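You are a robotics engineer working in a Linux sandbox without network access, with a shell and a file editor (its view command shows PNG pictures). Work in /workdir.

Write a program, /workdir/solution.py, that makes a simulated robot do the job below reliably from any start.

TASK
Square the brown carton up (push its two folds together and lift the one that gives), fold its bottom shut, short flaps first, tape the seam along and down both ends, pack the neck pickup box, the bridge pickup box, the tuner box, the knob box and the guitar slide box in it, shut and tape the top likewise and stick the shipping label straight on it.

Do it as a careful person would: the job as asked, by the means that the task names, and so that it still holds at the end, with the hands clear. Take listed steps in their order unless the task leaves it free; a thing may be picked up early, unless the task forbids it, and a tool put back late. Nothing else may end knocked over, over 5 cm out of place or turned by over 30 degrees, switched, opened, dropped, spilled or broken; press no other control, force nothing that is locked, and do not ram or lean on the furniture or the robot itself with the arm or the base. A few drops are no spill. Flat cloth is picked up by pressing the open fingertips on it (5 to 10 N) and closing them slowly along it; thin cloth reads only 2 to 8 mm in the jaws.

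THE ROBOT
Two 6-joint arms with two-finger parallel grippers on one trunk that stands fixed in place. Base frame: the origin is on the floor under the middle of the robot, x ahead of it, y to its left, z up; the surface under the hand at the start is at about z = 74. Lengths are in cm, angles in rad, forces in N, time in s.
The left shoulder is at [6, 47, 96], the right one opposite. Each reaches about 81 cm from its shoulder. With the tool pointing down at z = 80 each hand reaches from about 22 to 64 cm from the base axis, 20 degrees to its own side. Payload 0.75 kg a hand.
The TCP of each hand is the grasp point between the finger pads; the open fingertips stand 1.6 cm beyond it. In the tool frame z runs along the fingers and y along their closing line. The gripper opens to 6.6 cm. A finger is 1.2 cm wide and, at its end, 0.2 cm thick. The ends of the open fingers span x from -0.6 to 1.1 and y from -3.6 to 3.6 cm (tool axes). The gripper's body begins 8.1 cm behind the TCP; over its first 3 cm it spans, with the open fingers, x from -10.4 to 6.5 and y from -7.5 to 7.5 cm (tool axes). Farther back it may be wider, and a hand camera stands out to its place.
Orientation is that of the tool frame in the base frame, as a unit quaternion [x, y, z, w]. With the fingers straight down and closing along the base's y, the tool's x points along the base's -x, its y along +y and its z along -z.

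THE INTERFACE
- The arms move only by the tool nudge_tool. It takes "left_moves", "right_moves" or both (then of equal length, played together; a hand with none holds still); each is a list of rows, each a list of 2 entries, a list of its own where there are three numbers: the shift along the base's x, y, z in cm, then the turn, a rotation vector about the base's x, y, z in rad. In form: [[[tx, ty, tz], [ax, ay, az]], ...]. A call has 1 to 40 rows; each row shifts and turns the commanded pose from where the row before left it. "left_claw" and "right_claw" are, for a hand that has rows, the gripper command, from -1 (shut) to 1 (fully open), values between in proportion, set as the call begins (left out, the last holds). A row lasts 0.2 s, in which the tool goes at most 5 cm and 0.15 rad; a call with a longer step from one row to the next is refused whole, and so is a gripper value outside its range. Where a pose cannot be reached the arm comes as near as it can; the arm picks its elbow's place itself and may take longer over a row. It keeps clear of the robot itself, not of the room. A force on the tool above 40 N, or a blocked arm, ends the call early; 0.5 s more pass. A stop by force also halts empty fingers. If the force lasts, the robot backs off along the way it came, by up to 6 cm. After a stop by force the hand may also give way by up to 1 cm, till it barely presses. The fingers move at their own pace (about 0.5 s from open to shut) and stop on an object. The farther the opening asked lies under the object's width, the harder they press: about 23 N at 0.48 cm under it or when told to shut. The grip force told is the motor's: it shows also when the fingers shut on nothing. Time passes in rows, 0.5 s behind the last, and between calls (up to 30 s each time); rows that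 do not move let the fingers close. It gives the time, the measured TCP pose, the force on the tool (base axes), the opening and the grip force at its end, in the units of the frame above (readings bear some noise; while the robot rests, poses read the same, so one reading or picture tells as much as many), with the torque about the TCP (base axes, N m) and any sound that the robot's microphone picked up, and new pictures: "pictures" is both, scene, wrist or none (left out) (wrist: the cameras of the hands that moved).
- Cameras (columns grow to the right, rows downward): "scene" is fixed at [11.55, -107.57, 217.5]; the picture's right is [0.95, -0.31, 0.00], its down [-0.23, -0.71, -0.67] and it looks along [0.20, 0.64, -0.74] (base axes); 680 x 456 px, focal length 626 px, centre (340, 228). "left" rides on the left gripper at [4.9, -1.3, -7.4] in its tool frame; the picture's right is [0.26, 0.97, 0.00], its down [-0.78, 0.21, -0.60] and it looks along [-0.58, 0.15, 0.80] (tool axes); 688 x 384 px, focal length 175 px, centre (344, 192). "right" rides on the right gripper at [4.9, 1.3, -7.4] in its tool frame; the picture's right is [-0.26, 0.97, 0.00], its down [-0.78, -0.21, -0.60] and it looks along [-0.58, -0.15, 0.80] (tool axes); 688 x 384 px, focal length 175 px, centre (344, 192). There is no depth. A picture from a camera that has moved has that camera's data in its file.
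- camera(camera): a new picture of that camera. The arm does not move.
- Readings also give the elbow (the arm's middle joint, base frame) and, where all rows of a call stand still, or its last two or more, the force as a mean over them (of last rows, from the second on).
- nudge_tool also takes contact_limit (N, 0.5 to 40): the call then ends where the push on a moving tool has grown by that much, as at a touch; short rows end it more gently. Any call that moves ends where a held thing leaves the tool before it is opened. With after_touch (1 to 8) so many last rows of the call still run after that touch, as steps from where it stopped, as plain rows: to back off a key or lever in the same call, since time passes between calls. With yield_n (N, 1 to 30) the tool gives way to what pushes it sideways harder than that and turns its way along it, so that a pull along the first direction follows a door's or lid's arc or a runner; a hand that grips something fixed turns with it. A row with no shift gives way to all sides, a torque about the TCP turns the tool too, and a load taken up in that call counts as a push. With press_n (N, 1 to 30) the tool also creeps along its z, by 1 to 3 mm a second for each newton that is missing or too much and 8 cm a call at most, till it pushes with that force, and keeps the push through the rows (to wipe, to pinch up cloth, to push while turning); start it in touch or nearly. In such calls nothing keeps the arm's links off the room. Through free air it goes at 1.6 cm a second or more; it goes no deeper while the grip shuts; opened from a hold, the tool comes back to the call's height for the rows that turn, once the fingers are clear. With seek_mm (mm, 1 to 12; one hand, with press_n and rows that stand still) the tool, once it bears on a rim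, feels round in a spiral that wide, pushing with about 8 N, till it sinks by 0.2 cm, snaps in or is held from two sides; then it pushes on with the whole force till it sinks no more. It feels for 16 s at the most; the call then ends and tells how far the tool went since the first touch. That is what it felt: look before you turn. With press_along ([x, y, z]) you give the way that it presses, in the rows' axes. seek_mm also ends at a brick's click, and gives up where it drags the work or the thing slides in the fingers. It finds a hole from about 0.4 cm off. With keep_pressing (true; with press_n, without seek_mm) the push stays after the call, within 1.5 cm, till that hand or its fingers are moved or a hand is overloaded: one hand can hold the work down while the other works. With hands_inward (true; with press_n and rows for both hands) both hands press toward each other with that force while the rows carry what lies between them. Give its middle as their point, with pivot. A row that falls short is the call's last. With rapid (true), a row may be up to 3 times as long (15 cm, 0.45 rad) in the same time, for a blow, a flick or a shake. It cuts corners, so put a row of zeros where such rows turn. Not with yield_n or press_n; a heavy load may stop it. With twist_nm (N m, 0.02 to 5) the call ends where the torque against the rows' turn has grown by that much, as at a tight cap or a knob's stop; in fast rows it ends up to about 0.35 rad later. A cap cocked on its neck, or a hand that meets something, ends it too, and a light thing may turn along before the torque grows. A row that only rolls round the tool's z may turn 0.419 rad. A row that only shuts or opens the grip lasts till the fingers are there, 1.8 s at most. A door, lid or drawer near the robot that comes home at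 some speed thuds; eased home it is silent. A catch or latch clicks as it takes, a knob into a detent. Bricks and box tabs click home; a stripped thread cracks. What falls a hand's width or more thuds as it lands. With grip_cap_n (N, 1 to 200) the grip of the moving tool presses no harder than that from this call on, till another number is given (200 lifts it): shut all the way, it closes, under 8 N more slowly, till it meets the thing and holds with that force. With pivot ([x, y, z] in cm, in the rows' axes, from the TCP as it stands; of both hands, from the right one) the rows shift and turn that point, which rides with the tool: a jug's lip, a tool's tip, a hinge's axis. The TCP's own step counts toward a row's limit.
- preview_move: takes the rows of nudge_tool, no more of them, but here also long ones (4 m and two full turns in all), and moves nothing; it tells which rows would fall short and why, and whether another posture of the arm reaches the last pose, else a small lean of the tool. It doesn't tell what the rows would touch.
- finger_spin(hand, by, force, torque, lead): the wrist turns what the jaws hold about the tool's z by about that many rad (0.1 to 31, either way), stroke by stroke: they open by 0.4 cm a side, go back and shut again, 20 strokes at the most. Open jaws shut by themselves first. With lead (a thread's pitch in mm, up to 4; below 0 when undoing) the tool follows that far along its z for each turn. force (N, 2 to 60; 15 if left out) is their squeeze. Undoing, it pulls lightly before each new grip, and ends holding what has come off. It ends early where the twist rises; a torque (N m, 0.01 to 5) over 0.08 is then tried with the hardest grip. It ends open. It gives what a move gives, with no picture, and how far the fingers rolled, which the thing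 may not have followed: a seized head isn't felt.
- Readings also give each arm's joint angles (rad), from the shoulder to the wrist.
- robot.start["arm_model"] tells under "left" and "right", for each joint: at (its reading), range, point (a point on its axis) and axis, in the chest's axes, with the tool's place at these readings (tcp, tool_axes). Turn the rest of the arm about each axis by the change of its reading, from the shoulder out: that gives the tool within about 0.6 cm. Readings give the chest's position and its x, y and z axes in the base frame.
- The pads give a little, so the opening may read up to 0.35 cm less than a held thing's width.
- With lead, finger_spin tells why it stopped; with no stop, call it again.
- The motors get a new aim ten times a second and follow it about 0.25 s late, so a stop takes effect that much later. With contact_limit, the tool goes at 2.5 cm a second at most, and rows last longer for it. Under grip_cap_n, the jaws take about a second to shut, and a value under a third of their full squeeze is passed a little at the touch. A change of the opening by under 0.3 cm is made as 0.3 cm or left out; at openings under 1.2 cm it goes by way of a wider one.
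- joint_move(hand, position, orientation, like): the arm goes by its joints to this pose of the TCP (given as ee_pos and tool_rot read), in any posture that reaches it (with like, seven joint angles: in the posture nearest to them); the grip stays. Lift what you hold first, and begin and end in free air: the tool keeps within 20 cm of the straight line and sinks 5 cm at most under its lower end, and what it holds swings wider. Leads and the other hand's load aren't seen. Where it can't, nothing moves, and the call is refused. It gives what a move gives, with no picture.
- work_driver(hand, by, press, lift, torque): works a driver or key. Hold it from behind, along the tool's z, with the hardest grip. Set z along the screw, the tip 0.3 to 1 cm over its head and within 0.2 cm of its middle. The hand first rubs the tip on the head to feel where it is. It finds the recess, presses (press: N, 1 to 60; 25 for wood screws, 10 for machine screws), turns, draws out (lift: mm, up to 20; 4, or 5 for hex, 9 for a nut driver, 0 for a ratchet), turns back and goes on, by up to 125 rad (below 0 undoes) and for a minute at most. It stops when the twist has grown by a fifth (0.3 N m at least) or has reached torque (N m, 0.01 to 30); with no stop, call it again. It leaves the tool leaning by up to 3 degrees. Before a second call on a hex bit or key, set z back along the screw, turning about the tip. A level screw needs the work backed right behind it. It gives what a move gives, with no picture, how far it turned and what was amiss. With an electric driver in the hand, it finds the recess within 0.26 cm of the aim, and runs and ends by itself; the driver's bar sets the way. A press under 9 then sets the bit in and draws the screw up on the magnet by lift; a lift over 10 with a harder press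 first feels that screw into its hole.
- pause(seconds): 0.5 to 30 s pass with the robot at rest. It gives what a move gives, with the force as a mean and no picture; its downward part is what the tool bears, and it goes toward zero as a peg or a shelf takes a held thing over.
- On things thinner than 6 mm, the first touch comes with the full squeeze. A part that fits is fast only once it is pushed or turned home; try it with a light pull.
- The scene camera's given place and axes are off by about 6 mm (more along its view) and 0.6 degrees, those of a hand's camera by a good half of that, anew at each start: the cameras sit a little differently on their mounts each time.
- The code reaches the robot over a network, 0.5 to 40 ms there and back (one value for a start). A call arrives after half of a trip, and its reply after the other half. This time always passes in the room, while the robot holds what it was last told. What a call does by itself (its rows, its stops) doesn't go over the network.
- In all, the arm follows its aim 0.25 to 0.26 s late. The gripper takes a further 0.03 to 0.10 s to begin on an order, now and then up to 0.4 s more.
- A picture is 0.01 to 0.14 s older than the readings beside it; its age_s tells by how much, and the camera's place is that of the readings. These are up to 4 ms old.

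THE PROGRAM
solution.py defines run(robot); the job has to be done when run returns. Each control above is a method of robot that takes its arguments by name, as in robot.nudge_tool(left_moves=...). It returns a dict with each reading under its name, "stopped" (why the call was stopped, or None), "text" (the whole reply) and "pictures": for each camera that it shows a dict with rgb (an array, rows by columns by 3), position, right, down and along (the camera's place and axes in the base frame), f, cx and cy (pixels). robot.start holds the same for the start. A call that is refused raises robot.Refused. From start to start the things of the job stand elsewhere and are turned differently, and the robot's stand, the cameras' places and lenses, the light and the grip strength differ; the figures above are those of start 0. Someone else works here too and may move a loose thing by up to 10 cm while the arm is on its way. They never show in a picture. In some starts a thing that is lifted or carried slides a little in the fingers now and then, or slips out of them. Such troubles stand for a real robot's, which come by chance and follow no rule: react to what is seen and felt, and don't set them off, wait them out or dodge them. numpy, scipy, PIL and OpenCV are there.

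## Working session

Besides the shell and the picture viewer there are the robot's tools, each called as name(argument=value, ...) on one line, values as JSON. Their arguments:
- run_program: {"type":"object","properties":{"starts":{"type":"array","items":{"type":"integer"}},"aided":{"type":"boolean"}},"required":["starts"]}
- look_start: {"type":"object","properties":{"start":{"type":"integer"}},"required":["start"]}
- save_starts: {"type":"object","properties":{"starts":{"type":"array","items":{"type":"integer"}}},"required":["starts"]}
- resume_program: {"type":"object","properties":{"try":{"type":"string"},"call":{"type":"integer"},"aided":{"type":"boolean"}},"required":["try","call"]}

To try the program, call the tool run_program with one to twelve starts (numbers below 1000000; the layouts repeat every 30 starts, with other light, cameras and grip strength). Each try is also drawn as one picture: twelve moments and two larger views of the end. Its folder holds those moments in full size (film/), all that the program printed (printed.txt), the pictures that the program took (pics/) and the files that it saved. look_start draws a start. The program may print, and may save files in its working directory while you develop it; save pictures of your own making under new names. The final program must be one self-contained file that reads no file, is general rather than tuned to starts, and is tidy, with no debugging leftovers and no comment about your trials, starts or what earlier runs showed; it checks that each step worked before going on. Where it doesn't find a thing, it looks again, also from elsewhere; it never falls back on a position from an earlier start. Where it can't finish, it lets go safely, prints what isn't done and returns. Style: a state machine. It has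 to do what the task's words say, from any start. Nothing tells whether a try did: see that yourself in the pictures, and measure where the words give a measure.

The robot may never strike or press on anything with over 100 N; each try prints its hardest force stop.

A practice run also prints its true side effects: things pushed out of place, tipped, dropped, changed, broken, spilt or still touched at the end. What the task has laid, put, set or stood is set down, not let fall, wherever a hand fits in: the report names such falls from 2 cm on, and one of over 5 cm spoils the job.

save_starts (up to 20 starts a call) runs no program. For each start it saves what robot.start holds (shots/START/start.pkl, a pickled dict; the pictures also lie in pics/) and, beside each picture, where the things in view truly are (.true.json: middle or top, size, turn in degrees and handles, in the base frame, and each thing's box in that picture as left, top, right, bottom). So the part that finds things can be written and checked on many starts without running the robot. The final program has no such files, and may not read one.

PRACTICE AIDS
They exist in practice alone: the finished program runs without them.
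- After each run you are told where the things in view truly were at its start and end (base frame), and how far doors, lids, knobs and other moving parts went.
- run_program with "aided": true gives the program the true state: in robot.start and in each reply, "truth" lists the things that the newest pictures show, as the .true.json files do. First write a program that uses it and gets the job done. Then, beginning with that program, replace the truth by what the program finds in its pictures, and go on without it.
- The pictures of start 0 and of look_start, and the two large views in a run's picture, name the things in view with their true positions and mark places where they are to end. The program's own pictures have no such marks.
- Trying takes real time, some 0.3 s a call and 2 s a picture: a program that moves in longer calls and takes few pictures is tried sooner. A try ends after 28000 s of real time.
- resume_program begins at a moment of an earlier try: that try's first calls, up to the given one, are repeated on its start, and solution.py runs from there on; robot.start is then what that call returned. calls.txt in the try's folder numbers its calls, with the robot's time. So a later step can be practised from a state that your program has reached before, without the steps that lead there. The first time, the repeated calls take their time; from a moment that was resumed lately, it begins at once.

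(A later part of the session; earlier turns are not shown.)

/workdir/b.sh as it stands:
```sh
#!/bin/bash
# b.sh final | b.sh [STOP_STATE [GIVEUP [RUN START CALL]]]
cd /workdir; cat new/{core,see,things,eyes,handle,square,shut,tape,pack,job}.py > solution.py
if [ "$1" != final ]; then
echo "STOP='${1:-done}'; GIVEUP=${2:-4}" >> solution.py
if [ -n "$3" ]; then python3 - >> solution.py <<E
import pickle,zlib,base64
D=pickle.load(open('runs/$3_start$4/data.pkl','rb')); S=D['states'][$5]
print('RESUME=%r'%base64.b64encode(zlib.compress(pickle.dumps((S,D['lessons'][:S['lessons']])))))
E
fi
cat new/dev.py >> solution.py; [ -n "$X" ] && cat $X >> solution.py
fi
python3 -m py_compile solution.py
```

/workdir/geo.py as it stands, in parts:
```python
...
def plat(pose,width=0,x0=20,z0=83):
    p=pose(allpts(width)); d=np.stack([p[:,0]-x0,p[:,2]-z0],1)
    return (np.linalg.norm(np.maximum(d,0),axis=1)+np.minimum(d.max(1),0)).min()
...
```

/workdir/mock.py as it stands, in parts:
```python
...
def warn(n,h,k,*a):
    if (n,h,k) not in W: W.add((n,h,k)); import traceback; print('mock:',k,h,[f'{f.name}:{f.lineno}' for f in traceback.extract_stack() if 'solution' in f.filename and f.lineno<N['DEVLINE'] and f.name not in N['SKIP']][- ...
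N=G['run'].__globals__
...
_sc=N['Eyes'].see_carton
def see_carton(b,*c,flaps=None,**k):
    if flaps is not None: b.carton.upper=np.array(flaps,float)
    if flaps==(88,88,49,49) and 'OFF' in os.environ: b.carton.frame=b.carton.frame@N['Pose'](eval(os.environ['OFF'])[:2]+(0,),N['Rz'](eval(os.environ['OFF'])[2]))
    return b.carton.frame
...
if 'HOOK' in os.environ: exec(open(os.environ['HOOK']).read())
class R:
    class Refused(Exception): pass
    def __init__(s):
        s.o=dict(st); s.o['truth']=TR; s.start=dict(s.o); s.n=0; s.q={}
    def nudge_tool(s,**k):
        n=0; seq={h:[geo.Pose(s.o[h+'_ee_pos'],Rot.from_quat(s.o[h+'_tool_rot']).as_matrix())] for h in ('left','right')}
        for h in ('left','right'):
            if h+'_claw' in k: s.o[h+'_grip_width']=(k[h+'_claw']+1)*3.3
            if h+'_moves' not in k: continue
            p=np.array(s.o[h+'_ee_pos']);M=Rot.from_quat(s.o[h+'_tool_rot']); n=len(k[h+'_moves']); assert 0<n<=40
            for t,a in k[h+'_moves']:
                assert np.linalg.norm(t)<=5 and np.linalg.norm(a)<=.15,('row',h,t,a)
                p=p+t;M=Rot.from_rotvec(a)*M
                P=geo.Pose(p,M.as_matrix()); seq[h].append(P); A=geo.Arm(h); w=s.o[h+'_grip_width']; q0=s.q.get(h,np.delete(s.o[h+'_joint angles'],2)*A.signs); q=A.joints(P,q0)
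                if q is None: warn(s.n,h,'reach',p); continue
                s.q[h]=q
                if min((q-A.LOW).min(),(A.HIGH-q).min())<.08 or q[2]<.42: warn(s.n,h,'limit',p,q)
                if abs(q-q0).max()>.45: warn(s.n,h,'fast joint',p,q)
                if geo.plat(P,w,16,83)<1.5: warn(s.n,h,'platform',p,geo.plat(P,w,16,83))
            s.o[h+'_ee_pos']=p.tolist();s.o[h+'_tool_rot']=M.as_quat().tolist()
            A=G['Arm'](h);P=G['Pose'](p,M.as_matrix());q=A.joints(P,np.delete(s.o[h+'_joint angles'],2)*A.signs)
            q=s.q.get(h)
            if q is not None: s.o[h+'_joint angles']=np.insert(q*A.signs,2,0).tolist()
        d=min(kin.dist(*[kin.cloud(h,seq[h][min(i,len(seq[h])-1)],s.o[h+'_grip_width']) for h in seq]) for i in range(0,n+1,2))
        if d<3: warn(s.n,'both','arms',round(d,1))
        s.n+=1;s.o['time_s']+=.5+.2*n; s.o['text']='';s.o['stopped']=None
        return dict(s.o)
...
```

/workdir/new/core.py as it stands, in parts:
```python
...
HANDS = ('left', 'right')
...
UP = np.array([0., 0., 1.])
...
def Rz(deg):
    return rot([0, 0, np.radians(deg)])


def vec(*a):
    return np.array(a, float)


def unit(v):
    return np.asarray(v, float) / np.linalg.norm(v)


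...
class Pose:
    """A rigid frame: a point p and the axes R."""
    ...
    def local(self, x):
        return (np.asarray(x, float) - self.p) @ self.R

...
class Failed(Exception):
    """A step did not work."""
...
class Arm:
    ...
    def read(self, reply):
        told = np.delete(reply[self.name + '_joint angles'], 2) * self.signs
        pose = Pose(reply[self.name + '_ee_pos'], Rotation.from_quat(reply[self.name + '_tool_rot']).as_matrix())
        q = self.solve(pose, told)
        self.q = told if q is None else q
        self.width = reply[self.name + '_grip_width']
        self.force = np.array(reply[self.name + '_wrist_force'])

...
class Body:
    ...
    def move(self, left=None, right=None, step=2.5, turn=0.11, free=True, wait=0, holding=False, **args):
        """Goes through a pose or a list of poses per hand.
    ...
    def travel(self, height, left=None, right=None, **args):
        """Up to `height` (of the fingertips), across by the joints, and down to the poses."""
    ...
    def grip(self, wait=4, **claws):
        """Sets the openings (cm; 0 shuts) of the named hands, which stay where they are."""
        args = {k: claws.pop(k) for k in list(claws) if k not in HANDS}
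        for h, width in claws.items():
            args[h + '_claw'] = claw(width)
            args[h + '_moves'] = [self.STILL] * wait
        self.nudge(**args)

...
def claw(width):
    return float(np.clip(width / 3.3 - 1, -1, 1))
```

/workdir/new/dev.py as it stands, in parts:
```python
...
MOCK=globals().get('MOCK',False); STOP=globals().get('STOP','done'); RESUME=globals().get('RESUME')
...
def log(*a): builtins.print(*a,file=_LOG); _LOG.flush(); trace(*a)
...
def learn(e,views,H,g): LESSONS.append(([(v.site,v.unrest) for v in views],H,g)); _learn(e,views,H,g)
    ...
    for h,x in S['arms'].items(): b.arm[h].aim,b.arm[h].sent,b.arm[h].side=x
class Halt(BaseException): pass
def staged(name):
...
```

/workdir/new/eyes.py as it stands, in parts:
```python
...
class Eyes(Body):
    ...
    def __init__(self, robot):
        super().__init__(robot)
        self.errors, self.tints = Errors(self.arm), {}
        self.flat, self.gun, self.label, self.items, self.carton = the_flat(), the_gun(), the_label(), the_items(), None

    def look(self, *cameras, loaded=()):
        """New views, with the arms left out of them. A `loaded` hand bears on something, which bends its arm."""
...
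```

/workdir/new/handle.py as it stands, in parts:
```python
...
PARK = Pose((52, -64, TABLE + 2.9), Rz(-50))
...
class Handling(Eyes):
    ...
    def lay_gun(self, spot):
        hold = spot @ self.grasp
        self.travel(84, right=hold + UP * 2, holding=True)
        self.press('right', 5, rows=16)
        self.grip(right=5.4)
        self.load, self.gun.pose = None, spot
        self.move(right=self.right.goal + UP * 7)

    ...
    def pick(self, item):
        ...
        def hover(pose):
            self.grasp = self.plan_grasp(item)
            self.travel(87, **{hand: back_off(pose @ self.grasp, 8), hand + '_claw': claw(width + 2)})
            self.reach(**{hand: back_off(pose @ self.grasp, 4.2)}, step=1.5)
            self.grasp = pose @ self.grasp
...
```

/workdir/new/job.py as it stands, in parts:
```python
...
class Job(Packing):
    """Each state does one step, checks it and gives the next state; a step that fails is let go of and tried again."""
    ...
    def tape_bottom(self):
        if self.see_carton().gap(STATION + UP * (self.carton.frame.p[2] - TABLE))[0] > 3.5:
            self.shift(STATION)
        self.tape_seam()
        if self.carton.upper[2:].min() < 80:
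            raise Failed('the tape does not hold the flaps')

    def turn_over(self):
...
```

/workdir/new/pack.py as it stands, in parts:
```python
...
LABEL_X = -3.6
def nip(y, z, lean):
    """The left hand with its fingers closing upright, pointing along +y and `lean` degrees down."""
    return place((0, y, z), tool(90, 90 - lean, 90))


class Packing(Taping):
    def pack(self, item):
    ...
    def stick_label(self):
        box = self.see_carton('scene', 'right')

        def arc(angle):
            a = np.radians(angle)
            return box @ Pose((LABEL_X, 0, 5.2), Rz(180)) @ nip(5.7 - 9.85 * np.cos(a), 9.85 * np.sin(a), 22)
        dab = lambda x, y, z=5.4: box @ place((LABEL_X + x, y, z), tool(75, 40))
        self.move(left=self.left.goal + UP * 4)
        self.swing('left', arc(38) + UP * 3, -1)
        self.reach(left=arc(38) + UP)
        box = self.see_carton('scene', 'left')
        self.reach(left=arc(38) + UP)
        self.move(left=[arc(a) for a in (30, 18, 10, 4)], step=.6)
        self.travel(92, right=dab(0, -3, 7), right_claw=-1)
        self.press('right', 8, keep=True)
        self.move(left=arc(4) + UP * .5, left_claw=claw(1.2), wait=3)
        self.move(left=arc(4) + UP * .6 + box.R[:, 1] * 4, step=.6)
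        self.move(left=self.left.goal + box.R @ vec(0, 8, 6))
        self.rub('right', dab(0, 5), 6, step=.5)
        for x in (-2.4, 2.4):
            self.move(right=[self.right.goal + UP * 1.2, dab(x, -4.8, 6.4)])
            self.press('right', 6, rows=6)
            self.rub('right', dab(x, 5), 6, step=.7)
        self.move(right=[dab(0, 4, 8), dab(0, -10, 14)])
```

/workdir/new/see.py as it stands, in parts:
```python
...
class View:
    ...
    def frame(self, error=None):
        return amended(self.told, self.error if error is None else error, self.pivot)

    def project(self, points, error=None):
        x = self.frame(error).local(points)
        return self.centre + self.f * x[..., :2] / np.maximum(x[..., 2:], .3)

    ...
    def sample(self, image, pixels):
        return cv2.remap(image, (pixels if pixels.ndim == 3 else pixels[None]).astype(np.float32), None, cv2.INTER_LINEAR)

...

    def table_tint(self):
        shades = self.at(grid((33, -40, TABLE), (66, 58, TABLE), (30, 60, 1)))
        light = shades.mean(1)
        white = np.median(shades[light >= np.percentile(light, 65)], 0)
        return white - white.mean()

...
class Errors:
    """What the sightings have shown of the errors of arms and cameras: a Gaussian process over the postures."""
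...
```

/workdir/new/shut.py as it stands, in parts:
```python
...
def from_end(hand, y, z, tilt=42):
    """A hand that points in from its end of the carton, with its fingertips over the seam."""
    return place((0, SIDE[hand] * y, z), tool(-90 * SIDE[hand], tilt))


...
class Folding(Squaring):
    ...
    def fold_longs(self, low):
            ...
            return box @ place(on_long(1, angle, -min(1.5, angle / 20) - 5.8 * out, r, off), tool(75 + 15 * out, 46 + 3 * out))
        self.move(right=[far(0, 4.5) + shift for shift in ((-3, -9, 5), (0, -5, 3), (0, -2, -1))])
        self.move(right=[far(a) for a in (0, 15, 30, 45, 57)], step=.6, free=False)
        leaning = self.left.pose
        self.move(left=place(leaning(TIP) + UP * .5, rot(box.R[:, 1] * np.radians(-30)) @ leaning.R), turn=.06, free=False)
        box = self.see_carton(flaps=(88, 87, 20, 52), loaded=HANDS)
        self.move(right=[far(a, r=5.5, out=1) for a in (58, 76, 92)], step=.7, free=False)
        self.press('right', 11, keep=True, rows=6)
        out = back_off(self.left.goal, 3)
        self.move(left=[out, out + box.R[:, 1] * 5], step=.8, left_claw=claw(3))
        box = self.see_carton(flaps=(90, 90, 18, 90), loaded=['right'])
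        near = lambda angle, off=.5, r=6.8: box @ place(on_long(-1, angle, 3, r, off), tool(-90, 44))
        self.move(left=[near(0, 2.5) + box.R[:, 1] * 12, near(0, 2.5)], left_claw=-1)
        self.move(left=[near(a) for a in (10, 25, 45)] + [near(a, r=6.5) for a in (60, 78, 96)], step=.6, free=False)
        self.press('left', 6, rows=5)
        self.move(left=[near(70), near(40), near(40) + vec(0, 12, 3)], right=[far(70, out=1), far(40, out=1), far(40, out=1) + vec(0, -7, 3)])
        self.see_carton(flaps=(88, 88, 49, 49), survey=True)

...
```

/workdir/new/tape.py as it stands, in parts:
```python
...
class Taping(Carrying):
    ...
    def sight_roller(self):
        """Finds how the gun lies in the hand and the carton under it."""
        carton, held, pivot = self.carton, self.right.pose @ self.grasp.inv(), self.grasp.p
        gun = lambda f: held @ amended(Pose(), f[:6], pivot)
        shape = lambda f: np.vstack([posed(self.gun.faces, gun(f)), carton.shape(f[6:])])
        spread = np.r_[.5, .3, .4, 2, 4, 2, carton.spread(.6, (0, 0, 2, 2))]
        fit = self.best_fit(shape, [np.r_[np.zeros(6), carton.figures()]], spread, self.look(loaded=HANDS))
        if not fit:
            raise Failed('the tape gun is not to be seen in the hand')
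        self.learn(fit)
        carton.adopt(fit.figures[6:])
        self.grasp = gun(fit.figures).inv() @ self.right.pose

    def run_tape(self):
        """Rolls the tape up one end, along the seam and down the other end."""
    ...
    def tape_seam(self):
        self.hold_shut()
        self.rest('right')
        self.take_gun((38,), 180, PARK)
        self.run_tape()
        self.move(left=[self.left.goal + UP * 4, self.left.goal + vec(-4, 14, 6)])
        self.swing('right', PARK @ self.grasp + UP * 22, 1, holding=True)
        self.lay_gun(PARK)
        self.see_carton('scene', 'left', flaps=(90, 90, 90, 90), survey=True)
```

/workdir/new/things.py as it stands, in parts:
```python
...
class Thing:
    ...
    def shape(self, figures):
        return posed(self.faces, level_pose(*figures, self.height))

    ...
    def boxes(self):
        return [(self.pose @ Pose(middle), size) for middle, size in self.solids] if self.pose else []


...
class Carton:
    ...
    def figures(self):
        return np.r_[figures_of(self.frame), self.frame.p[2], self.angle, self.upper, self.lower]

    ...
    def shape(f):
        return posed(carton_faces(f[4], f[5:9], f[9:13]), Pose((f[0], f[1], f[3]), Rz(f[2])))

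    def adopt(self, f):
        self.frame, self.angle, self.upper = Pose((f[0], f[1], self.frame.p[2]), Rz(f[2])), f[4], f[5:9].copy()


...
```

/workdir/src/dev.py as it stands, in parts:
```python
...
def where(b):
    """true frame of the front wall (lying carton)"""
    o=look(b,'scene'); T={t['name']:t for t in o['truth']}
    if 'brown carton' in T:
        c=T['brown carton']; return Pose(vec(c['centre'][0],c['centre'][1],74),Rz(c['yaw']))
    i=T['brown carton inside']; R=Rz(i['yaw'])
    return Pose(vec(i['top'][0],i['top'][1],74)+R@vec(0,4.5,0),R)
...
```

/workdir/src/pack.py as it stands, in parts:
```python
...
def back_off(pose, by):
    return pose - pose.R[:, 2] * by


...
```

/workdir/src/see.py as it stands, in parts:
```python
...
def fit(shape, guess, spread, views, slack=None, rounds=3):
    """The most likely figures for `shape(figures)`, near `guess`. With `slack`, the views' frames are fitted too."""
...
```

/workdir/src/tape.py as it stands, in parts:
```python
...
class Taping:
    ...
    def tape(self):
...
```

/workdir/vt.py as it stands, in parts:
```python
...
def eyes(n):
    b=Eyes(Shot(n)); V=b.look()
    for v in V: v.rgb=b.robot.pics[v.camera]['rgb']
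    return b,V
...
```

```bash
cd /workdir; python3 - <<'E'
import re
def sub(p,a,b,n=1):
    s=open(p).read(); assert a in s,(p,a); open(p,'w').write(s.replace(a,b) if n==0 else s.replace(a,b,n))
sub('new/eyes.py','''        self.learn(fit)
        carton.adopt(fit.figures)
        return carton.frame
''','''        self.learn(fit)
        carton.adopt(fit.figures)
        self.views = views
        return carton.frame
''')
sub('new/eyes.py',"self.errors, self.tints = Errors(self.arm), {}","self.errors, self.tints, self.views = Errors(self.arm), {}, []")
sub('new/see.py','''    def table_tint(self):''','''    def warmth(self, points):
        """How much more red than blue the points look; NaN where they are hidden."""
        pixels = self.project(points)
        shade = self.sample(self.shade, pixels)
        return np.where(self.sample(self.open, pixels) > .99, shade[..., 0] - shade[..., 2], np.nan)

    def table_tint(self):''')
sub('new/tape.py','''        self.lay_gun(PARK)
        self.see_carton('scene', 'left', flaps=(90, 90, 90, 90), survey=True)
''','''        self.lay_gun(PARK)

    def tape_cover(self):
        """The shares of the seam and of the upper part of either end wall on which tape shows."""
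        self.travel(100, **{h: self.carton.frame @ from_end(h, 20, 6, 15) for h in HANDS}, left_claw=1, right_claw=1)
        box = self.see_carton(flaps=(90, 90, 90, 90))
        self.move(**{h: box @ from_end(h, 20, 16, 15) for h in HANDS})
        stretches = [(np.linspace((0, -10.3, 5.3), (0, 10.3, 5.3), 20), UP)]
        stretches += [(np.linspace((0, s * 11.3, 4.4), (0, s * 11.3, 2.2), 6), vec(0, s, 0)) for s in (1, -1)]
        shares = []
        for line, normal in stretches:
            seen, taped = np.zeros((2, len(line)), bool)
            for view in self.views:
                if unit(box.local(view.frame().p) - line.mean(0)) @ normal > .25:
                    warmth = view.warmth(box(line + np.outer((-.6, .6, -5.5, 5.5), (1, 0, 0))[:, None]))
                    card = warmth[2:][np.isfinite(warmth[2:])]
                    lead = warmth[:2].min(0) - (np.median(card) if len(card) else np.nan)
                    seen, taped = seen | np.isfinite(lead), taped | (lead > .12)
            shares.append(taped.sum() / max(seen.sum(), 1))
        return shares
''')
sub('new/job.py','''        if self.carton.upper[2:].min() < 80:
            raise Failed('the tape does not hold the flaps')
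''','''        if min(self.tape_cover()) < .8:
            raise Failed('the tape does not cover the seam and both ends')
''')
sub('new/shut.py','''        out = back_off(self.left.goal, 3)
        self.move(left=[out, out + box.R[:, 1] * 5], step=.8, left_claw=claw(3))
''','''        out = back_off(self.left.goal, 3)
        self.grip(left=3, wait=5)
        self.move(left=[out, out + box.R[:, 1] * 5], step=.8)
''')
sub('new/pack.py','''        self.move(left=self.left.goal + box.R @ vec(0, 8, 6))
''','''        prop = lambda y, z: box @ Pose((LABEL_X, 0, 0), Rz(180)) @ nip(-y, z, 22)
        self.move(left=[prop(13.5, 7), prop(13.5, 3.3), prop(11.1, 3.3)], step=1, free=False)
''')
sub('new/pack.py','''        self.move(right=[dab(0, 4, 8), dab(0, -10, 14)])
''','''        self.move(right=[dab(0, 4, 8), dab(0, -10, 14)], left=[prop(14, 4), prop(15, 16)])
''')
sub('new/pack.py','''        self.move(left=arc(4) + UP * .5, left_claw=claw(1.2), wait=3)
''','''        self.move(left=arc(4) + UP * .5, left_claw=claw(1.2), wait=5)
''')
s=open('new/dev.py').read()
s=s.replace("class Halt(","""_tc=Job.tape_cover
def tape_cover(b):
    r=_tc(b); log('tape cover',b.robot.n,np.array(r)*100); return [1] if MOCK else r
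Job.tape_cover=tape_cover
class Halt(""")
open('new/dev.py','w').write(s)
s=open('mock.py').read()
s=s.replace("                if geo.plat(P","""                if TRAVEL():
                    b=N['_JOB']; pts=N['Pose'](P.p,P.R)(N['hand_points'](w)); c=b.carton
                    for t in [b.flat,b.gun,b.label]+b.items:
                        if not b.load and N['clearance'](pts,t.boxes())<1.5: warn(s.n,h,'near '+t.name,p,N['clearance'](pts,t.boxes()).round(1))
                    if c:
                        F=c.shape(c.figures()); bx=[(N['Pose'](f[0],np.c_[N['unit'](f[1]),N['unit'](f[2]),N['unit'](np.cross(f[1],f[2]))]),(2*np.linalg.norm(f[1]),2*np.linalg.norm(f[2]),.3)) for f in F]
                        if N['clearance'](pts,bx)<1.5: warn(s.n,h,'near carton',p,N['clearance'](pts,bx).round(1))
                    if pts[:,2].min()<75.5: warn(s.n,h,'near table',p)
                if geo.plat(P""")
s=s.replace("class R:","N['SETUP']=lambda b:N.__setitem__('_JOB',b)\nimport traceback\ndef TRAVEL(): return any(f.name in('swing','travel') for f in traceback.extract_stack())\nclass R:")
s=s.replace("def see_carton(b,*c,flaps=None,**k):\n","def see_carton(b,*c,flaps=None,**k):\n    b.views=b.look()\n")
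open('mock.py','w').write(s)
E
./b.sh; OFF='(0,0,-7)' python3 mock.py 0 | grep -v lift_fold
```

```text
mock: near table right ['move_gun:1094', 'lay_gun:1086'] [ 46.9 -61.8  76.9]
mock: near table left ['carry_flat:1212', 'close_on:1001'] [43.2 27.7 78.1]
mock: near flat carton right ['carry_flat:1212', 'close_on:1001'] [ 46.2 -10.4  78. ] 1.4
mock: near table right ['carry_flat:1212', 'close_on:1001'] [ 46.2 -10.4  78. ]
mock: near table left ['pin_flat:1234', 'close_on:1001'] [34.4 -1.3 76.1]
mock: near flat carton right ['pin_flat:1234', 'close_on:1001'] [52.6 -4.3 77.2] -0.1
mock: near table right ['pin_flat:1234', 'close_on:1001'] [52.6 -4.3 77.2]
mock: near carton left ['fold_bottom:1722', 'fold_shorts:1334'] [ 44.7  11.8 102.8] 1.1
mock: near carton right ['fold_bottom:1722', 'fold_shorts:1334'] [ 44.7 -11.8 102.8] 1.1
mock: near tape gun right ['close_on:1001', 'hover:1076'] [ 47.6 -61.2  80.6] 1.3
mock: near carton left ['flip:1457', 'close_in:1424'] [31.2 -6.2 91.9] 1.1
mock: near carton left ['flip:1457', 'close_in:1424'] [33.1 -5.  94.4] 1.5
mock: near carton right ['open_top:1741', 'splay:1381'] [ 37.  -14.1  93.3] 1.4
mock: near carton left ['close_on:1001', 'hover:1127'] [46.1 11.8 93.5] 1.3
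mock: near tape gun right ['close_on:1001', 'hover:1076'] [ 47.6 -61.2  80.6] 1.3
mock: limit right ['shift:1441', 'close_in:1425'] [ 51.1 -27.9  83.1] [ 0.1  1.2  0.9  1.   1.9 -2.2]
mock: limit right ['shift:1441', 'close_in:1427'] [ 50.4 -27.4  81.9] [ 0.1  1.2  0.9  1.   1.9 -2.2]
mock: limit right ['shift:1441', 'close_in:1427'] [ 50.4 -27.4  81.9] [ 0.1  1.2  0.9  1.   1.9 -2.2]
mock: near carton right ['put_label:1766', 'stick_label:1632'] [39.6  5.3 87.5] 1.1
mock: near tape gun right ['close_on:1001', 'hover:1076'] [ 47.7 -61.2  80.6] 1.4
mock: near table right ['move_gun:1094', 'lay_gun:1086'] [ 45.4 -23.3  77. ]
END done {}
mock ok 482 calls 1004 s
```

```bash
cd /workdir; sed -i "s/self.travel(87, \*\*{hand: back_off(pose @ self.grasp, 8)/self.travel(94 if self.carton else 87, **{hand: back_off(pose @ self.grasp, 8)/" new/handle.py; sed -i 's/return \[1\] if MOCK else r/return [1]/' new/dev.py; ./b.sh done 1; python3 mock.py 13 | grep -v 'near\|lift_fold'
```

```text
mock: limit right ['shift:1441', 'close_in:1425'] [ 51.1 -27.9  83.1] [ 0.1  1.2  0.9  1.   1.9 -2.2]
mock: limit right ['shift:1441', 'close_in:1427'] [ 50.4 -27.4  81.9] [ 0.1  1.2  0.9  1.   1.9 -2.2]
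mock: limit right ['shift:1441', 'close_in:1427'] [ 50.4 -27.4  81.9] [ 0.1  1.2  0.9  1.   1.9 -2.2]
END done {}
mock ok 465 calls 979 s
```

run_program(starts=[1,2,4,5,6,8,9,10,13,16,19,29], aided=true)

```text
start 1: the program ran to its end; ended at 398 s after 259 calls; force stops 1, the hardest at 40 N; side effects: ship carton back bottom is still touched; picture: runs/110_start1/film.png
truly, at the start (base frame, cm): brown carton middle [43.7, 11.4, 74.2], turned -73.0 degrees; neck pickup box middle [33.9, 31.4, 75.8], turned 42.0 degrees; brown carton inside top [39.5, 10.1, 82.3], turned -73.0 degrees; bridge pickup box middle [39.8, 53.3, 75.8], turned -81.0 degrees; tuner box middle [36.8, 42.4, 75.7], turned -30.0 degrees; knob box middle [47.3, 43.5, 75.3], turned 78.0 degrees; guitar slide box middle [45.6, -43.9, 75.5], turned 171.0 degrees; shipping label middle [57.5, 40.7, 81.5], turned -111.0 degrees; brown carton back bottom flap middle [39.6, -6.5, 75.1], turned to 0.0 degrees (shut 90.0, open 0.0); brown carton front bottom flap middle [35.0, 8.8, 74.2], turned to 0.0 degrees (shut 90.0, open 0.0); brown carton left bottom flap middle [34.5, 11.8, 74.8], turned to 0.0 degrees (shut 90.0, open 0.0); brown carton back wall middle [48.4, -3.9, 75.1], turned to 178.0 degrees (shut 90.0, open 0.0); brown carton left wall middle [42.9, 14.3, 74.8], turned to 2.0 degrees (shut 90.0, open 0.0); label feeder middle [59.9, 39.8, 77.7], turned -111.0 degrees; brown carton back top flap middle [57.1, -1.3, 75.1], turned to 0.0 degrees (shut 90.0, open 0.0); brown carton front top flap middle [52.5, 14.0, 74.2], turned to 0.0 degrees (shut 90.0, open 0.0)
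truly, at the end (base frame, cm): brown carton middle [35.5, -20.0, 87.1], turned -54.0 degrees; neck pickup box middle [33.9, 31.4, 75.8], turned 42.0 degrees; brown carton inside top [42.1, -15.2, 91.6], turned -54.0 degrees; bridge pickup box middle [39.8, 53.3, 75.8], turned -81.0 degrees; tuner box middle [36.8, 42.4, 75.7], turned -30.0 degrees; knob box middle [47.3, 43.5, 75.3], turned 78.0 degrees; guitar slide box middle [45.6, -43.9, 75.5], turned 171.0 degrees; shipping label middle [57.5, 40.7, 81.5], turned -111.0 degrees; brown carton left bottom flap middle [37.9, -9.5, 91.8], turned to 89.9 degrees (shut 90.0, open 0.0); brown carton back bottom flap middle [45.4, -12.8, 92.2], turned to 90.2 degrees (shut 90.0, open 0.0); brown carton front bottom flap middle [38.8, -17.6, 92.2], turned to 90.2 degrees (shut 90.0, open 0.0); brown carton left wall middle [35.5, -6.2, 87.1], turned to 89.9 degrees (shut 90.0, open 0.0); brown carton right bottom flap middle [46.3, -20.9, 91.8], turned to 89.9 degrees (shut 90.0, open 0.0); brown carton back wall middle [48.7, -10.4, 87.1], turned to 90.1 degrees (shut 90.0, open 0.0); brown carton right wall middle [48.7, -24.2, 87.1], turned to 89.9 degrees (shut 90.0, open 0.0); brown carton front top flap middle [35.3, -20.2, 78.0], turned to -2.8 degrees (shut 90.0, open 0.0)
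truly, parts that move: brown carton back bottom flap turns from 90 (shut) to 0 (open) degrees: 0 at the start, 0 to 90.3 on the way, 90.2 at the end; brown carton front bottom flap turns from 90 (shut) to 0 (open) degrees: 0 at the start, -0.1 to 90.3 on the way, 90.2 at the end; brown carton left bottom flap turns from 90 (shut) to 0 (open) degrees: 0 at the start, -23.1 to 108.3 on the way, 89.9 at the end; brown carton back wall turns from 90 (shut) to 0 (open) degrees: 178 at the start, 45 to 178 on the way, 90.1 at the end; brown carton left wall turns from 90 (shut) to 0 (open) degrees: 2 at the start, 2 to 90.9 on the way, 89.9 at the end; brown carton back top flap turns from 90 (shut) to 0 (open) degrees: 0 at the start, 0 to 2.3 on the way, 1.1 at the end; brown carton front top flap turns from 90 (shut) to 0 (open) degrees: 0 at the start, -2.8 to 1.2 on the way, -2.8 at the end; brown carton left top flap turns from 90 (shut) to 0 (open) degrees: 0 at the start, 0 to 0 on the way, 0 at the end
tape_bottom: a pose is out of reach
END tape_bottom {'tape_bottom': 1}

start 2: the program ran to its end; ended at 432 s after 275 calls; force stops 1, the hardest at 40 N; side effects: ship gun is still touched; picture: runs/110_start2/film.png
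truly, at the start (base frame, cm): brown carton middle [44.4, 13.1, 74.2], turned -84.0 degrees; neck pickup box middle [37.2, 33.0, 75.8], turned -85.0 degrees; brown carton inside top [39.9, 12.6, 82.3], turned -84.0 degrees; bridge pickup box middle [49.2, 33.8, 75.8], turned -99.0 degrees; tuner box middle [45.9, 44.4, 75.7], turned 156.0 degrees; knob box middle [54.4, 52.9, 75.3], turned 88.0 degrees; guitar slide box middle [44.0, -39.6, 75.5], turned -19.0 degrees; shipping label middle [59.9, 37.9, 81.5], turned -86.0 degrees; brown carton back bottom flap middle [37.0, -3.8, 75.1], turned to 0.0 degrees (shut 90.0, open 0.0); brown carton right bottom flap middle [37.7, -6.7, 74.5], turned to -0.0 degrees (shut 90.0, open 0.0); brown carton front bottom flap middle [35.3, 12.1, 74.2], turned to 0.0 degrees (shut 90.0, open 0.0); brown carton left bottom flap middle [35.4, 15.2, 74.8], turned to 0.0 degrees (shut 90.0, open 0.0); brown carton back wall middle [46.0, -2.8, 75.1], turned to 178.0 degrees (shut 90.0, open 0.0); brown carton left wall middle [44.1, 16.1, 74.8], turned to 2.0 degrees (shut 90.0, open 0.0); label feeder middle [62.5, 38.1, 77.7], turned -86.0 degrees; brown carton back top flap middle [55.1, -1.9, 75.1], turned to 0.0 degrees (shut 90.0, open 0.0)
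truly, at the end (base frame, cm): brown carton middle [33.4, -23.7, 87.1], turned -45.0 degrees; neck pickup box middle [37.2, 33.0, 75.8], turned -85.0 degrees; brown carton inside top [39.2, -17.9, 91.6], turned -45.0 degrees; bridge pickup box middle [49.2, 33.8, 75.8], turned -99.0 degrees; tuner box middle [45.9, 44.4, 75.7], turned 156.0 degrees; knob box middle [54.4, 52.9, 75.3], turned 88.0 degrees; guitar slide box middle [44.0, -39.6, 75.5], turned -19.0 degrees; shipping label middle [59.9, 37.9, 81.5], turned -86.0 degrees; brown carton left bottom flap middle [34.2, -12.9, 91.8], turned to 89.9 degrees (shut 90.0, open 0.0); brown carton front bottom flap middle [36.3, -20.8, 92.2], turned to 90.2 degrees (shut 90.0, open 0.0); brown carton back bottom flap middle [42.1, -15.0, 92.2], turned to 90.2 degrees (shut 90.0, open 0.0); red tape gun middle [58.8, -37.2, 89.6], turned 138.0 degrees; brown carton left wall middle [31.3, -10.0, 87.1], turned to 89.9 degrees (shut 90.0, open 0.0); brown carton back wall middle [45.0, -12.1, 87.1], turned to 90.1 degrees (shut 90.0, open 0.0); brown carton right bottom flap middle [44.3, -22.9, 91.8], turned to 89.9 degrees (shut 90.0, open 0.0); brown carton left top flap middle [31.3, -10.0, 78.4], turned to -0.0 degrees (shut 90.0, open 0.0)
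truly, parts that move: brown carton back bottom flap turns from 90 (shut) to 0 (open) degrees: 0 at the start, 0 to 90.3 on the way, 90.2 at the end; brown carton right bottom flap turns from 90 (shut) to 0 (open) degrees: -0 at the start, -20.2 to 106.3 on the way, 89.9 at the end; brown carton front bottom flap turns from 90 (shut) to 0 (open) degrees: 0 at the start, -0.1 to 90.3 on the way, 90.2 at the end; brown carton left bottom flap turns from 90 (shut) to 0 (open) degrees: 0 at the start, -26 to 107.6 on the way, 89.9 at the end; brown carton back wall turns from 90 (shut) to 0 (open) degrees: 178 at the start, 45 to 178 on the way, 90.1 at the end; brown carton left wall turns from 90 (shut) to 0 (open) degrees: 2 at the start, 2 to 90.9 on the way, 89.9 at the end; brown carton back top flap turns from 90 (shut) to 0 (open) degrees: 0 at the start, -0.8 to 8.8 on the way, -0.8 at the end; brown carton left top flap turns from 90 (shut) to 0 (open) degrees: 0 at the start, 0 to 0 on the way, -0 at the end
tape_bottom: a pose is out of reach
END tape_bottom {'tape_bottom': 1}

start 4: the program ran to its end; ended at 1064 s after 649 calls; force stops 1, the hardest at 49 N; side effects: ship carton front top is still touched; picture: runs/110_start4/film.png
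truly, at the start (base frame, cm): brown carton middle [45.7, 17.5, 74.2], turned -92.0 degrees; neck pickup box middle [36.3, 36.4, 75.8], turned -94.0 degrees; brown carton inside top [41.3, 17.6, 82.3], turned -92.0 degrees; bridge pickup box middle [49.0, 35.6, 75.8], turned -70.0 degrees; tuner box middle [37.3, 49.0, 75.7], turned -41.0 degrees; knob box middle [48.6, 50.3, 75.3], turned 107.0 degrees; guitar slide box middle [44.2, -43.6, 75.5], turned -165.0 degrees; shipping label middle [62.4, 34.3, 81.5], turned -52.0 degrees; brown carton back bottom flap middle [36.2, 1.7, 75.1], turned to 0.0 degrees (shut 90.0, open 0.0); brown carton back wall middle [45.3, 1.5, 75.1], turned to 178.0 degrees (shut 90.0, open 0.0); brown carton front bottom flap middle [36.6, 17.7, 74.2], turned to 0.0 degrees (shut 90.0, open 0.0); brown carton left bottom flap middle [37.1, 20.7, 74.8], turned to 0.0 degrees (shut 90.0, open 0.0); brown carton back top flap middle [54.4, 1.3, 75.1], turned to 0.0 degrees (shut 90.0, open 0.0); brown carton left wall middle [45.8, 20.5, 74.8], turned to 2.0 degrees (shut 90.0, open 0.0); label feeder middle [64.5, 35.9, 77.7], turned -52.0 degrees; brown carton front top flap middle [54.9, 17.2, 74.2], turned to 0.0 degrees (shut 90.0, open 0.0)
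truly, at the end (base frame, cm): shipping label middle [62.4, 34.3, 81.5], turned -52.0 degrees; label feeder middle [64.5, 35.9, 77.7], turned -52.0 degrees; brown carton front top flap middle [46.9, 10.7, 84.3], turned to 90.2 degrees (shut 90.0, open 0.0); brown carton back top flap middle [39.1, 8.0, 84.3], turned to 90.0 degrees (shut 90.0, open 0.0); brown carton right top flap middle [45.3, 2.6, 83.9], turned to 89.9 degrees (shut 90.0, open 0.0); brown carton back wall middle [35.3, 6.7, 79.2], turned to 90.3 degrees (shut 90.0, open 0.0); red tape gun middle [51.7, -63.9, 76.9], turned -50.0 degrees; brown carton right wall middle [46.6, -1.2, 79.2], turned to 89.7 degrees (shut 90.0, open 0.0); carton leaflet middle [84.1, 0.5, 87.3], turned -89.0 degrees
truly, parts that move: brown carton back bottom flap turns from 90 (shut) to 0 (open) degrees: 0 at the start, 0 to 90.3 on the way, 90 at the end; brown carton back wall turns from 90 (shut) to 0 (open) degrees: 178 at the start, 45 to 178 on the way, 90.3 at the end; brown carton front bottom flap turns from 90 (shut) to 0 (open) degrees: 0 at the start, -0.1 to 90.3 on the way, 90 at the end; brown carton left bottom flap turns from 90 (shut) to 0 (open) degrees: 0 at the start, -24.6 to 107.9 on the way, 89.7 at the end; brown carton back top flap turns from 90 (shut) to 0 (open) degrees: 0 at the start, -96 to 90.3 on the way, 90 at the end; brown carton left wall turns from 90 (shut) to 0 (open) degrees: 2 at the start, 2 to 91.1 on the way, 89.7 at the end; brown carton front top flap turns from 90 (shut) to 0 (open) degrees: 0 at the start, -95.7 to 90.3 on the way, 90.2 at the end; brown carton left top flap turns from 90 (shut) to 0 (open) degrees: 0 at the start, -73.7 to 103 on the way, 89.9 at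 the end
tape_bottom: a pose is out of reach
END put_label {'tape_bottom': 1}

start 5: the program ran to its end; ended at 121 s after 87 calls; force stops 1, the hardest at 40 N; side effects: ship carton back is still touched; picture: runs/110_start5/film.png
truly, at the start (base frame, cm): neck pickup box middle [38.1, 36.4, 75.8], turned -72.0 degrees; brown carton inside top [42.2, 14.9, 82.3], turned -108.0 degrees; bridge pickup box middle [48.9, 39.0, 75.8], turned 15.0 degrees; tuner box middle [35.6, 50.1, 75.7], turned 31.0 degrees; knob box middle [48.1, 55.2, 75.3], turned 46.0 degrees; guitar slide box middle [53.3, -31.3, 75.5], turned -47.0 degrees; shipping label middle [62.7, 45.6, 81.5], turned -87.0 degrees; brown carton back bottom flap middle [32.9, 1.1, 75.1], turned to 0.0 degrees (shut 90.0, open 0.0); brown carton back wall middle [41.6, -1.7, 75.1], turned to 178.0 degrees (shut 90.0, open 0.0); brown carton right wall middle [40.7, -4.5, 74.5], turned to 2.0 degrees (shut 90.0, open 0.0); brown carton front bottom flap middle [37.8, 16.3, 74.2], turned to 0.0 degrees (shut 90.0, open 0.0); brown carton left bottom flap middle [39.1, 19.1, 74.8], turned to 0.0 degrees (shut 90.0, open 0.0); brown carton back top flap middle [50.4, -4.4, 75.1], turned to 0.0 degrees (shut 90.0, open 0.0); brown carton left wall middle [47.4, 16.5, 74.8], turned to 2.0 degrees (shut 90.0, open 0.0); brown carton front top flap middle [55.2, 10.8, 74.2], turned to 0.0 degrees (shut 90.0, open 0.0); red tape gun middle [52.8, -16.4, 76.9], turned -6.0 degrees
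truly, at the end (base frame, cm): neck pickup box middle [38.1, 36.4, 75.8], turned -72.0 degrees; brown carton inside top [45.4, 1.5, 82.3], turned -90.0 degrees; bridge pickup box middle [48.9, 39.0, 75.8], turned 15.0 degrees; tuner box middle [35.6, 50.1, 75.7], turned 31.0 degrees; knob box middle [48.1, 55.2, 75.3], turned 46.0 degrees; guitar slide box middle [53.4, -37.3, 75.5], turned 2.0 degrees; shipping label middle [62.7, 45.6, 81.5], turned -87.0 degrees; brown carton front bottom flap middle [40.7, 1.5, 74.2], turned to 0.2 degrees (shut 90.0, open 0.0); brown carton left bottom flap middle [41.1, 4.5, 74.8], turned to 0.1 degrees (shut 90.0, open 0.0); brown carton left wall middle [49.8, 4.6, 74.8], turned to 2.0 degrees (shut 90.0, open 0.0); brown carton back wall middle [49.9, -14.4, 75.1], turned to 178.0 degrees (shut 90.0, open 0.0); brown carton left top flap middle [58.6, 4.6, 74.8], turned to 0.1 degrees (shut 90.0, open 0.0); brown carton back top flap middle [59.1, -14.4, 75.1], turned to 0.2 degrees (shut 90.0, open 0.0); brown carton back bottom flap middle [40.8, -14.5, 75.1], turned to 0.1 degrees (shut 90.0, open 0.0); carton leaflet middle [86.6, 5.1, 87.3], turned -92.0 degrees
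truly, parts that move: brown carton back bottom flap turns from 90 (shut) to 0 (open) degrees: 0 at the start, 0 to 0.3 on the way, 0.1 at the end; brown carton back wall turns from 90 (shut) to 0 (open) degrees: 178 at the start, 178 to 178 on the way, 178 at the end; brown carton right wall turns from 90 (shut) to 0 (open) degrees: 2 at the start, 2 to 2 on the way, 2 at the end; brown carton front bottom flap turns from 90 (shut) to 0 (open) degrees: 0 at the start, 0 to 0.4 on the way, 0.2 at the end; brown carton left bottom flap turns from 90 (shut) to 0 (open) degrees: 0 at the start, 0 to 0.1 on the way, 0.1 at the end; brown carton back top flap turns from 90 (shut) to 0 (open) degrees: 0 at the start, -0.1 to 0.2 on the way, 0.2 at the end; brown carton left wall turns from 90 (shut) to 0 (open) degrees: 2 at the start, 2 to 2 on the way, 2 at the end; brown carton front top flap turns from 90 (shut) to 0 (open) degrees: 0 at the start, -0.1 to 0 on the way, 0 at the end
park_gun: stopped in row 1 (right hand): the force on the tool passed its limit at 40 N (the readings are from after the stop); the commanded pose is now the measured one
END square_up {'park_gun': 1}

start 6: the program ran to its end; ended at 539 s after 330 calls; force stops 1, the hardest at 40 N; side effects: none; picture: runs/110_start6/film.png
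truly, at the start (base frame, cm): neck pickup box middle [37.1, 64.0, 75.8], turned -155.0 degrees; bridge pickup box middle [42.1, 54.1, 75.8], turned -170.0 degrees; tuner box middle [29.5, 49.9, 75.7], turned 92.0 degrees; knob box middle [47.5, 62.1, 75.3], turned 158.0 degrees; guitar slide box middle [41.9, -28.6, 75.5], turned 86.0 degrees; shipping label middle [54.3, 48.0, 81.5], turned -90.0 degrees; brown carton back bottom flap middle [36.0, 13.8, 75.1], turned to 0.0 degrees (shut 90.0, open 0.0); brown carton back wall middle [44.5, 10.7, 75.1], turned to 178.0 degrees (shut 90.0, open 0.0); brown carton left bottom flap middle [42.8, 31.6, 74.8], turned to 0.0 degrees (shut 90.0, open 0.0); label feeder middle [56.9, 48.0, 77.7], turned -90.0 degrees; brown carton front bottom flap middle [41.4, 28.9, 74.2], turned to 0.0 degrees (shut 90.0, open 0.0); brown carton back top flap middle [53.1, 7.6, 75.1], turned to 0.0 degrees (shut 90.0, open 0.0); brown carton left wall middle [51.0, 28.6, 74.8], turned to 2.0 degrees (shut 90.0, open 0.0); red tape gun middle [46.2, -14.3, 76.9], turned 5.0 degrees; brown carton left top flap middle [59.2, 25.6, 74.8], turned to 0.0 degrees (shut 90.0, open 0.0); brown carton front top flap middle [58.6, 22.6, 74.2], turned to 0.0 degrees (shut 90.0, open 0.0)
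truly, at the end (base frame, cm): brown carton middle [50.0, 0.6, 79.2], turned -88.0 degrees; neck pickup box middle [31.9, 67.0, 75.8], turned -155.0 degrees; brown carton inside top [41.9, 0.4, 74.8], turned -88.0 degrees; bridge pickup box middle [42.1, 54.1, 75.8], turned -170.0 degrees; tuner box middle [29.5, 49.9, 75.7], turned 92.0 degrees; knob box middle [47.5, 62.1, 75.3], turned 158.0 degrees; guitar slide box middle [42.3, -38.4, 75.5], turned 13.0 degrees; shipping label middle [54.9, 49.4, 81.5], turned -105.0 degrees; red tape gun middle [52.2, -64.3, 76.9], turned -50.0 degrees; label feeder middle [56.9, 48.0, 77.7], turned -90.0 degrees
truly, parts that move: brown carton back bottom flap turns from 90 (shut) to 0 (open) degrees: 0 at the start, 0 to 90.3 on the way, 90 at the end; brown carton back wall turns from 90 (shut) to 0 (open) degrees: 178 at the start, 45 to 178 on the way, 90.3 at the end; brown carton left bottom flap turns from 90 (shut) to 0 (open) degrees: 0 at the start, -22.8 to 109 on the way, 89.8 at the end; brown carton front bottom flap turns from 90 (shut) to 0 (open) degrees: 0 at the start, -0.1 to 90.3 on the way, 90 at the end; brown carton back top flap turns from 90 (shut) to 0 (open) degrees: 0 at the start, -89 to 3.5 on the way, -44 at the end; brown carton left wall turns from 90 (shut) to 0 (open) degrees: 2 at the start, 2 to 135 on the way, 89.7 at the end; brown carton left top flap turns from 90 (shut) to 0 (open) degrees: 0 at the start, -75.2 to 0 on the way, -36 at the end; brown carton front top flap turns from 90 (shut) to 0 (open) degrees: 0 at the start, -95.4 to 1.5 on the way, -47.2 at the end
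bring_to_bench: something lies beside the folds
END pack_boxes {'bring_to_bench': 1}

start 8: the program ran to its end; ended at 713 s after 437 calls; force stops 1, the hardest at 40 N; side effects: none; picture: runs/110_start8/film.png
truly, at the start (base frame, cm): brown carton middle [33.1, 14.1, 74.2], turned -93.0 degrees; neck pickup box middle [30.2, 41.0, 75.8], turned -123.0 degrees; brown carton inside top [28.6, 14.3, 82.3], turned -93.0 degrees; bridge pickup box middle [41.4, 40.6, 75.8], turned -59.0 degrees; tuner box middle [31.4, 54.5, 75.7], turned 59.0 degrees; knob box middle [42.5, 60.3, 75.3], turned 175.0 degrees; guitar slide box middle [43.1, -33.6, 75.5], turned -19.0 degrees; shipping label middle [51.9, 43.7, 81.5], turned -75.0 degrees; brown carton back wall middle [32.2, -1.9, 75.1], turned to 178.0 degrees (shut 90.0, open 0.0); brown carton back bottom flap middle [23.1, -1.4, 75.1], turned to 0.0 degrees (shut 90.0, open 0.0); brown carton back top flap middle [41.3, -2.4, 75.1], turned to 0.0 degrees (shut 90.0, open 0.0); brown carton front bottom flap middle [23.9, 14.5, 74.2], turned to 0.0 degrees (shut 90.0, open 0.0); brown carton left wall middle [33.2, 17.1, 74.8], turned to 2.0 degrees (shut 90.0, open 0.0); brown carton left bottom flap middle [24.5, 17.5, 74.8], turned to 0.0 degrees (shut 90.0, open 0.0); brown carton front top flap middle [42.2, 13.6, 74.2], turned to 0.0 degrees (shut 90.0, open 0.0); brown carton left top flap middle [42.0, 16.6, 74.8], turned to 0.0 degrees (shut 90.0, open 0.0)
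truly, at the end (base frame, cm): brown carton middle [48.9, 1.4, 79.2], turned -86.0 degrees; neck pickup box middle [42.2, -6.9, 76.5], turned -179.0 degrees; brown carton inside top [40.7, 0.9, 74.8], turned -86.0 degrees; bridge pickup box middle [43.7, -1.1, 76.4], turned 0.0 degrees; tuner box middle [41.8, 5.3, 76.4], turned 3.0 degrees; knob box middle [42.5, 60.3, 75.3], turned 175.0 degrees; guitar slide box middle [43.1, -33.6, 75.5], turned -19.0 degrees; shipping label middle [51.9, 43.7, 81.5], turned -75.0 degrees; label feeder middle [54.5, 44.3, 77.7], turned -75.0 degrees; red tape gun middle [52.6, -64.3, 76.9], turned -50.0 degrees
truly, parts that move: brown carton back wall turns from 90 (shut) to 0 (open) degrees: 178 at the start, 45 to 178 on the way, 90.2 at the end; brown carton back bottom flap turns from 90 (shut) to 0 (open) degrees: 0 at the start, 0 to 90.3 on the way, 90 at the end; brown carton back top flap turns from 90 (shut) to 0 (open) degrees: 0 at the start, -91.4 to 2.7 on the way, -45.1 at the end; brown carton front bottom flap turns from 90 (shut) to 0 (open) degrees: 0 at the start, -0.1 to 90.3 on the way, 90 at the end; brown carton left wall turns from 90 (shut) to 0 (open) degrees: 2 at the start, 2 to 91 on the way, 89.8 at the end; brown carton left bottom flap turns from 90 (shut) to 0 (open) degrees: 0 at the start, -22.2 to 111.2 on the way, 89.7 at the end; brown carton front top flap turns from 90 (shut) to 0 (open) degrees: 0 at the start, -98.5 to 4.2 on the way, -49 at the end; brown carton left top flap turns from 90 (shut) to 0 (open) degrees: 0 at the start, -75 to 0 on the way, -35.8 at the end
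tape_bottom: a pose is out of reach
END pack_boxes {'tape_bottom': 1}

start 9: the program ran to its end; ended at 513 s after 304 calls; force stops 0; side effects: ship carton back bottom is still touched; ship gun is still touched; picture: runs/110_start9/film.png
truly, at the start (base frame, cm): brown carton middle [43.8, 14.0, 74.2], turned -90.0 degrees; neck pickup box middle [50.1, 52.0, 75.8], turned -2.0 degrees; brown carton inside top [39.3, 14.0, 82.3], turned -90.0 degrees; bridge pickup box middle [35.5, 34.9, 75.8], turned 162.0 degrees; tuner box middle [28.7, 44.9, 75.7], turned 91.0 degrees; knob box middle [61.7, 25.6, 75.3], turned -106.0 degrees; guitar slide box middle [45.7, -43.9, 75.5], turned 77.0 degrees; shipping label middle [54.3, 38.0, 81.5], turned -90.0 degrees; brown carton back bottom flap middle [34.7, -2.0, 75.1], turned to 0.0 degrees (shut 90.0, open 0.0); brown carton right bottom flap middle [35.1, -5.0, 74.5], turned to -0.0 degrees (shut 90.0, open 0.0); label feeder middle [56.9, 38.0, 77.7], turned -90.0 degrees; brown carton front bottom flap middle [34.7, 14.0, 74.2], turned to 0.0 degrees (shut 90.0, open 0.0); brown carton back wall middle [43.8, -2.0, 75.1], turned to 178.0 degrees (shut 90.0, open 0.0); brown carton left bottom flap middle [35.1, 17.0, 74.8], turned to 0.0 degrees (shut 90.0, open 0.0); brown carton right wall middle [43.8, -5.0, 74.5], turned to 2.0 degrees (shut 90.0, open 0.0); brown carton left wall middle [43.8, 17.0, 74.8], turned to 2.0 degrees (shut 90.0, open 0.0)
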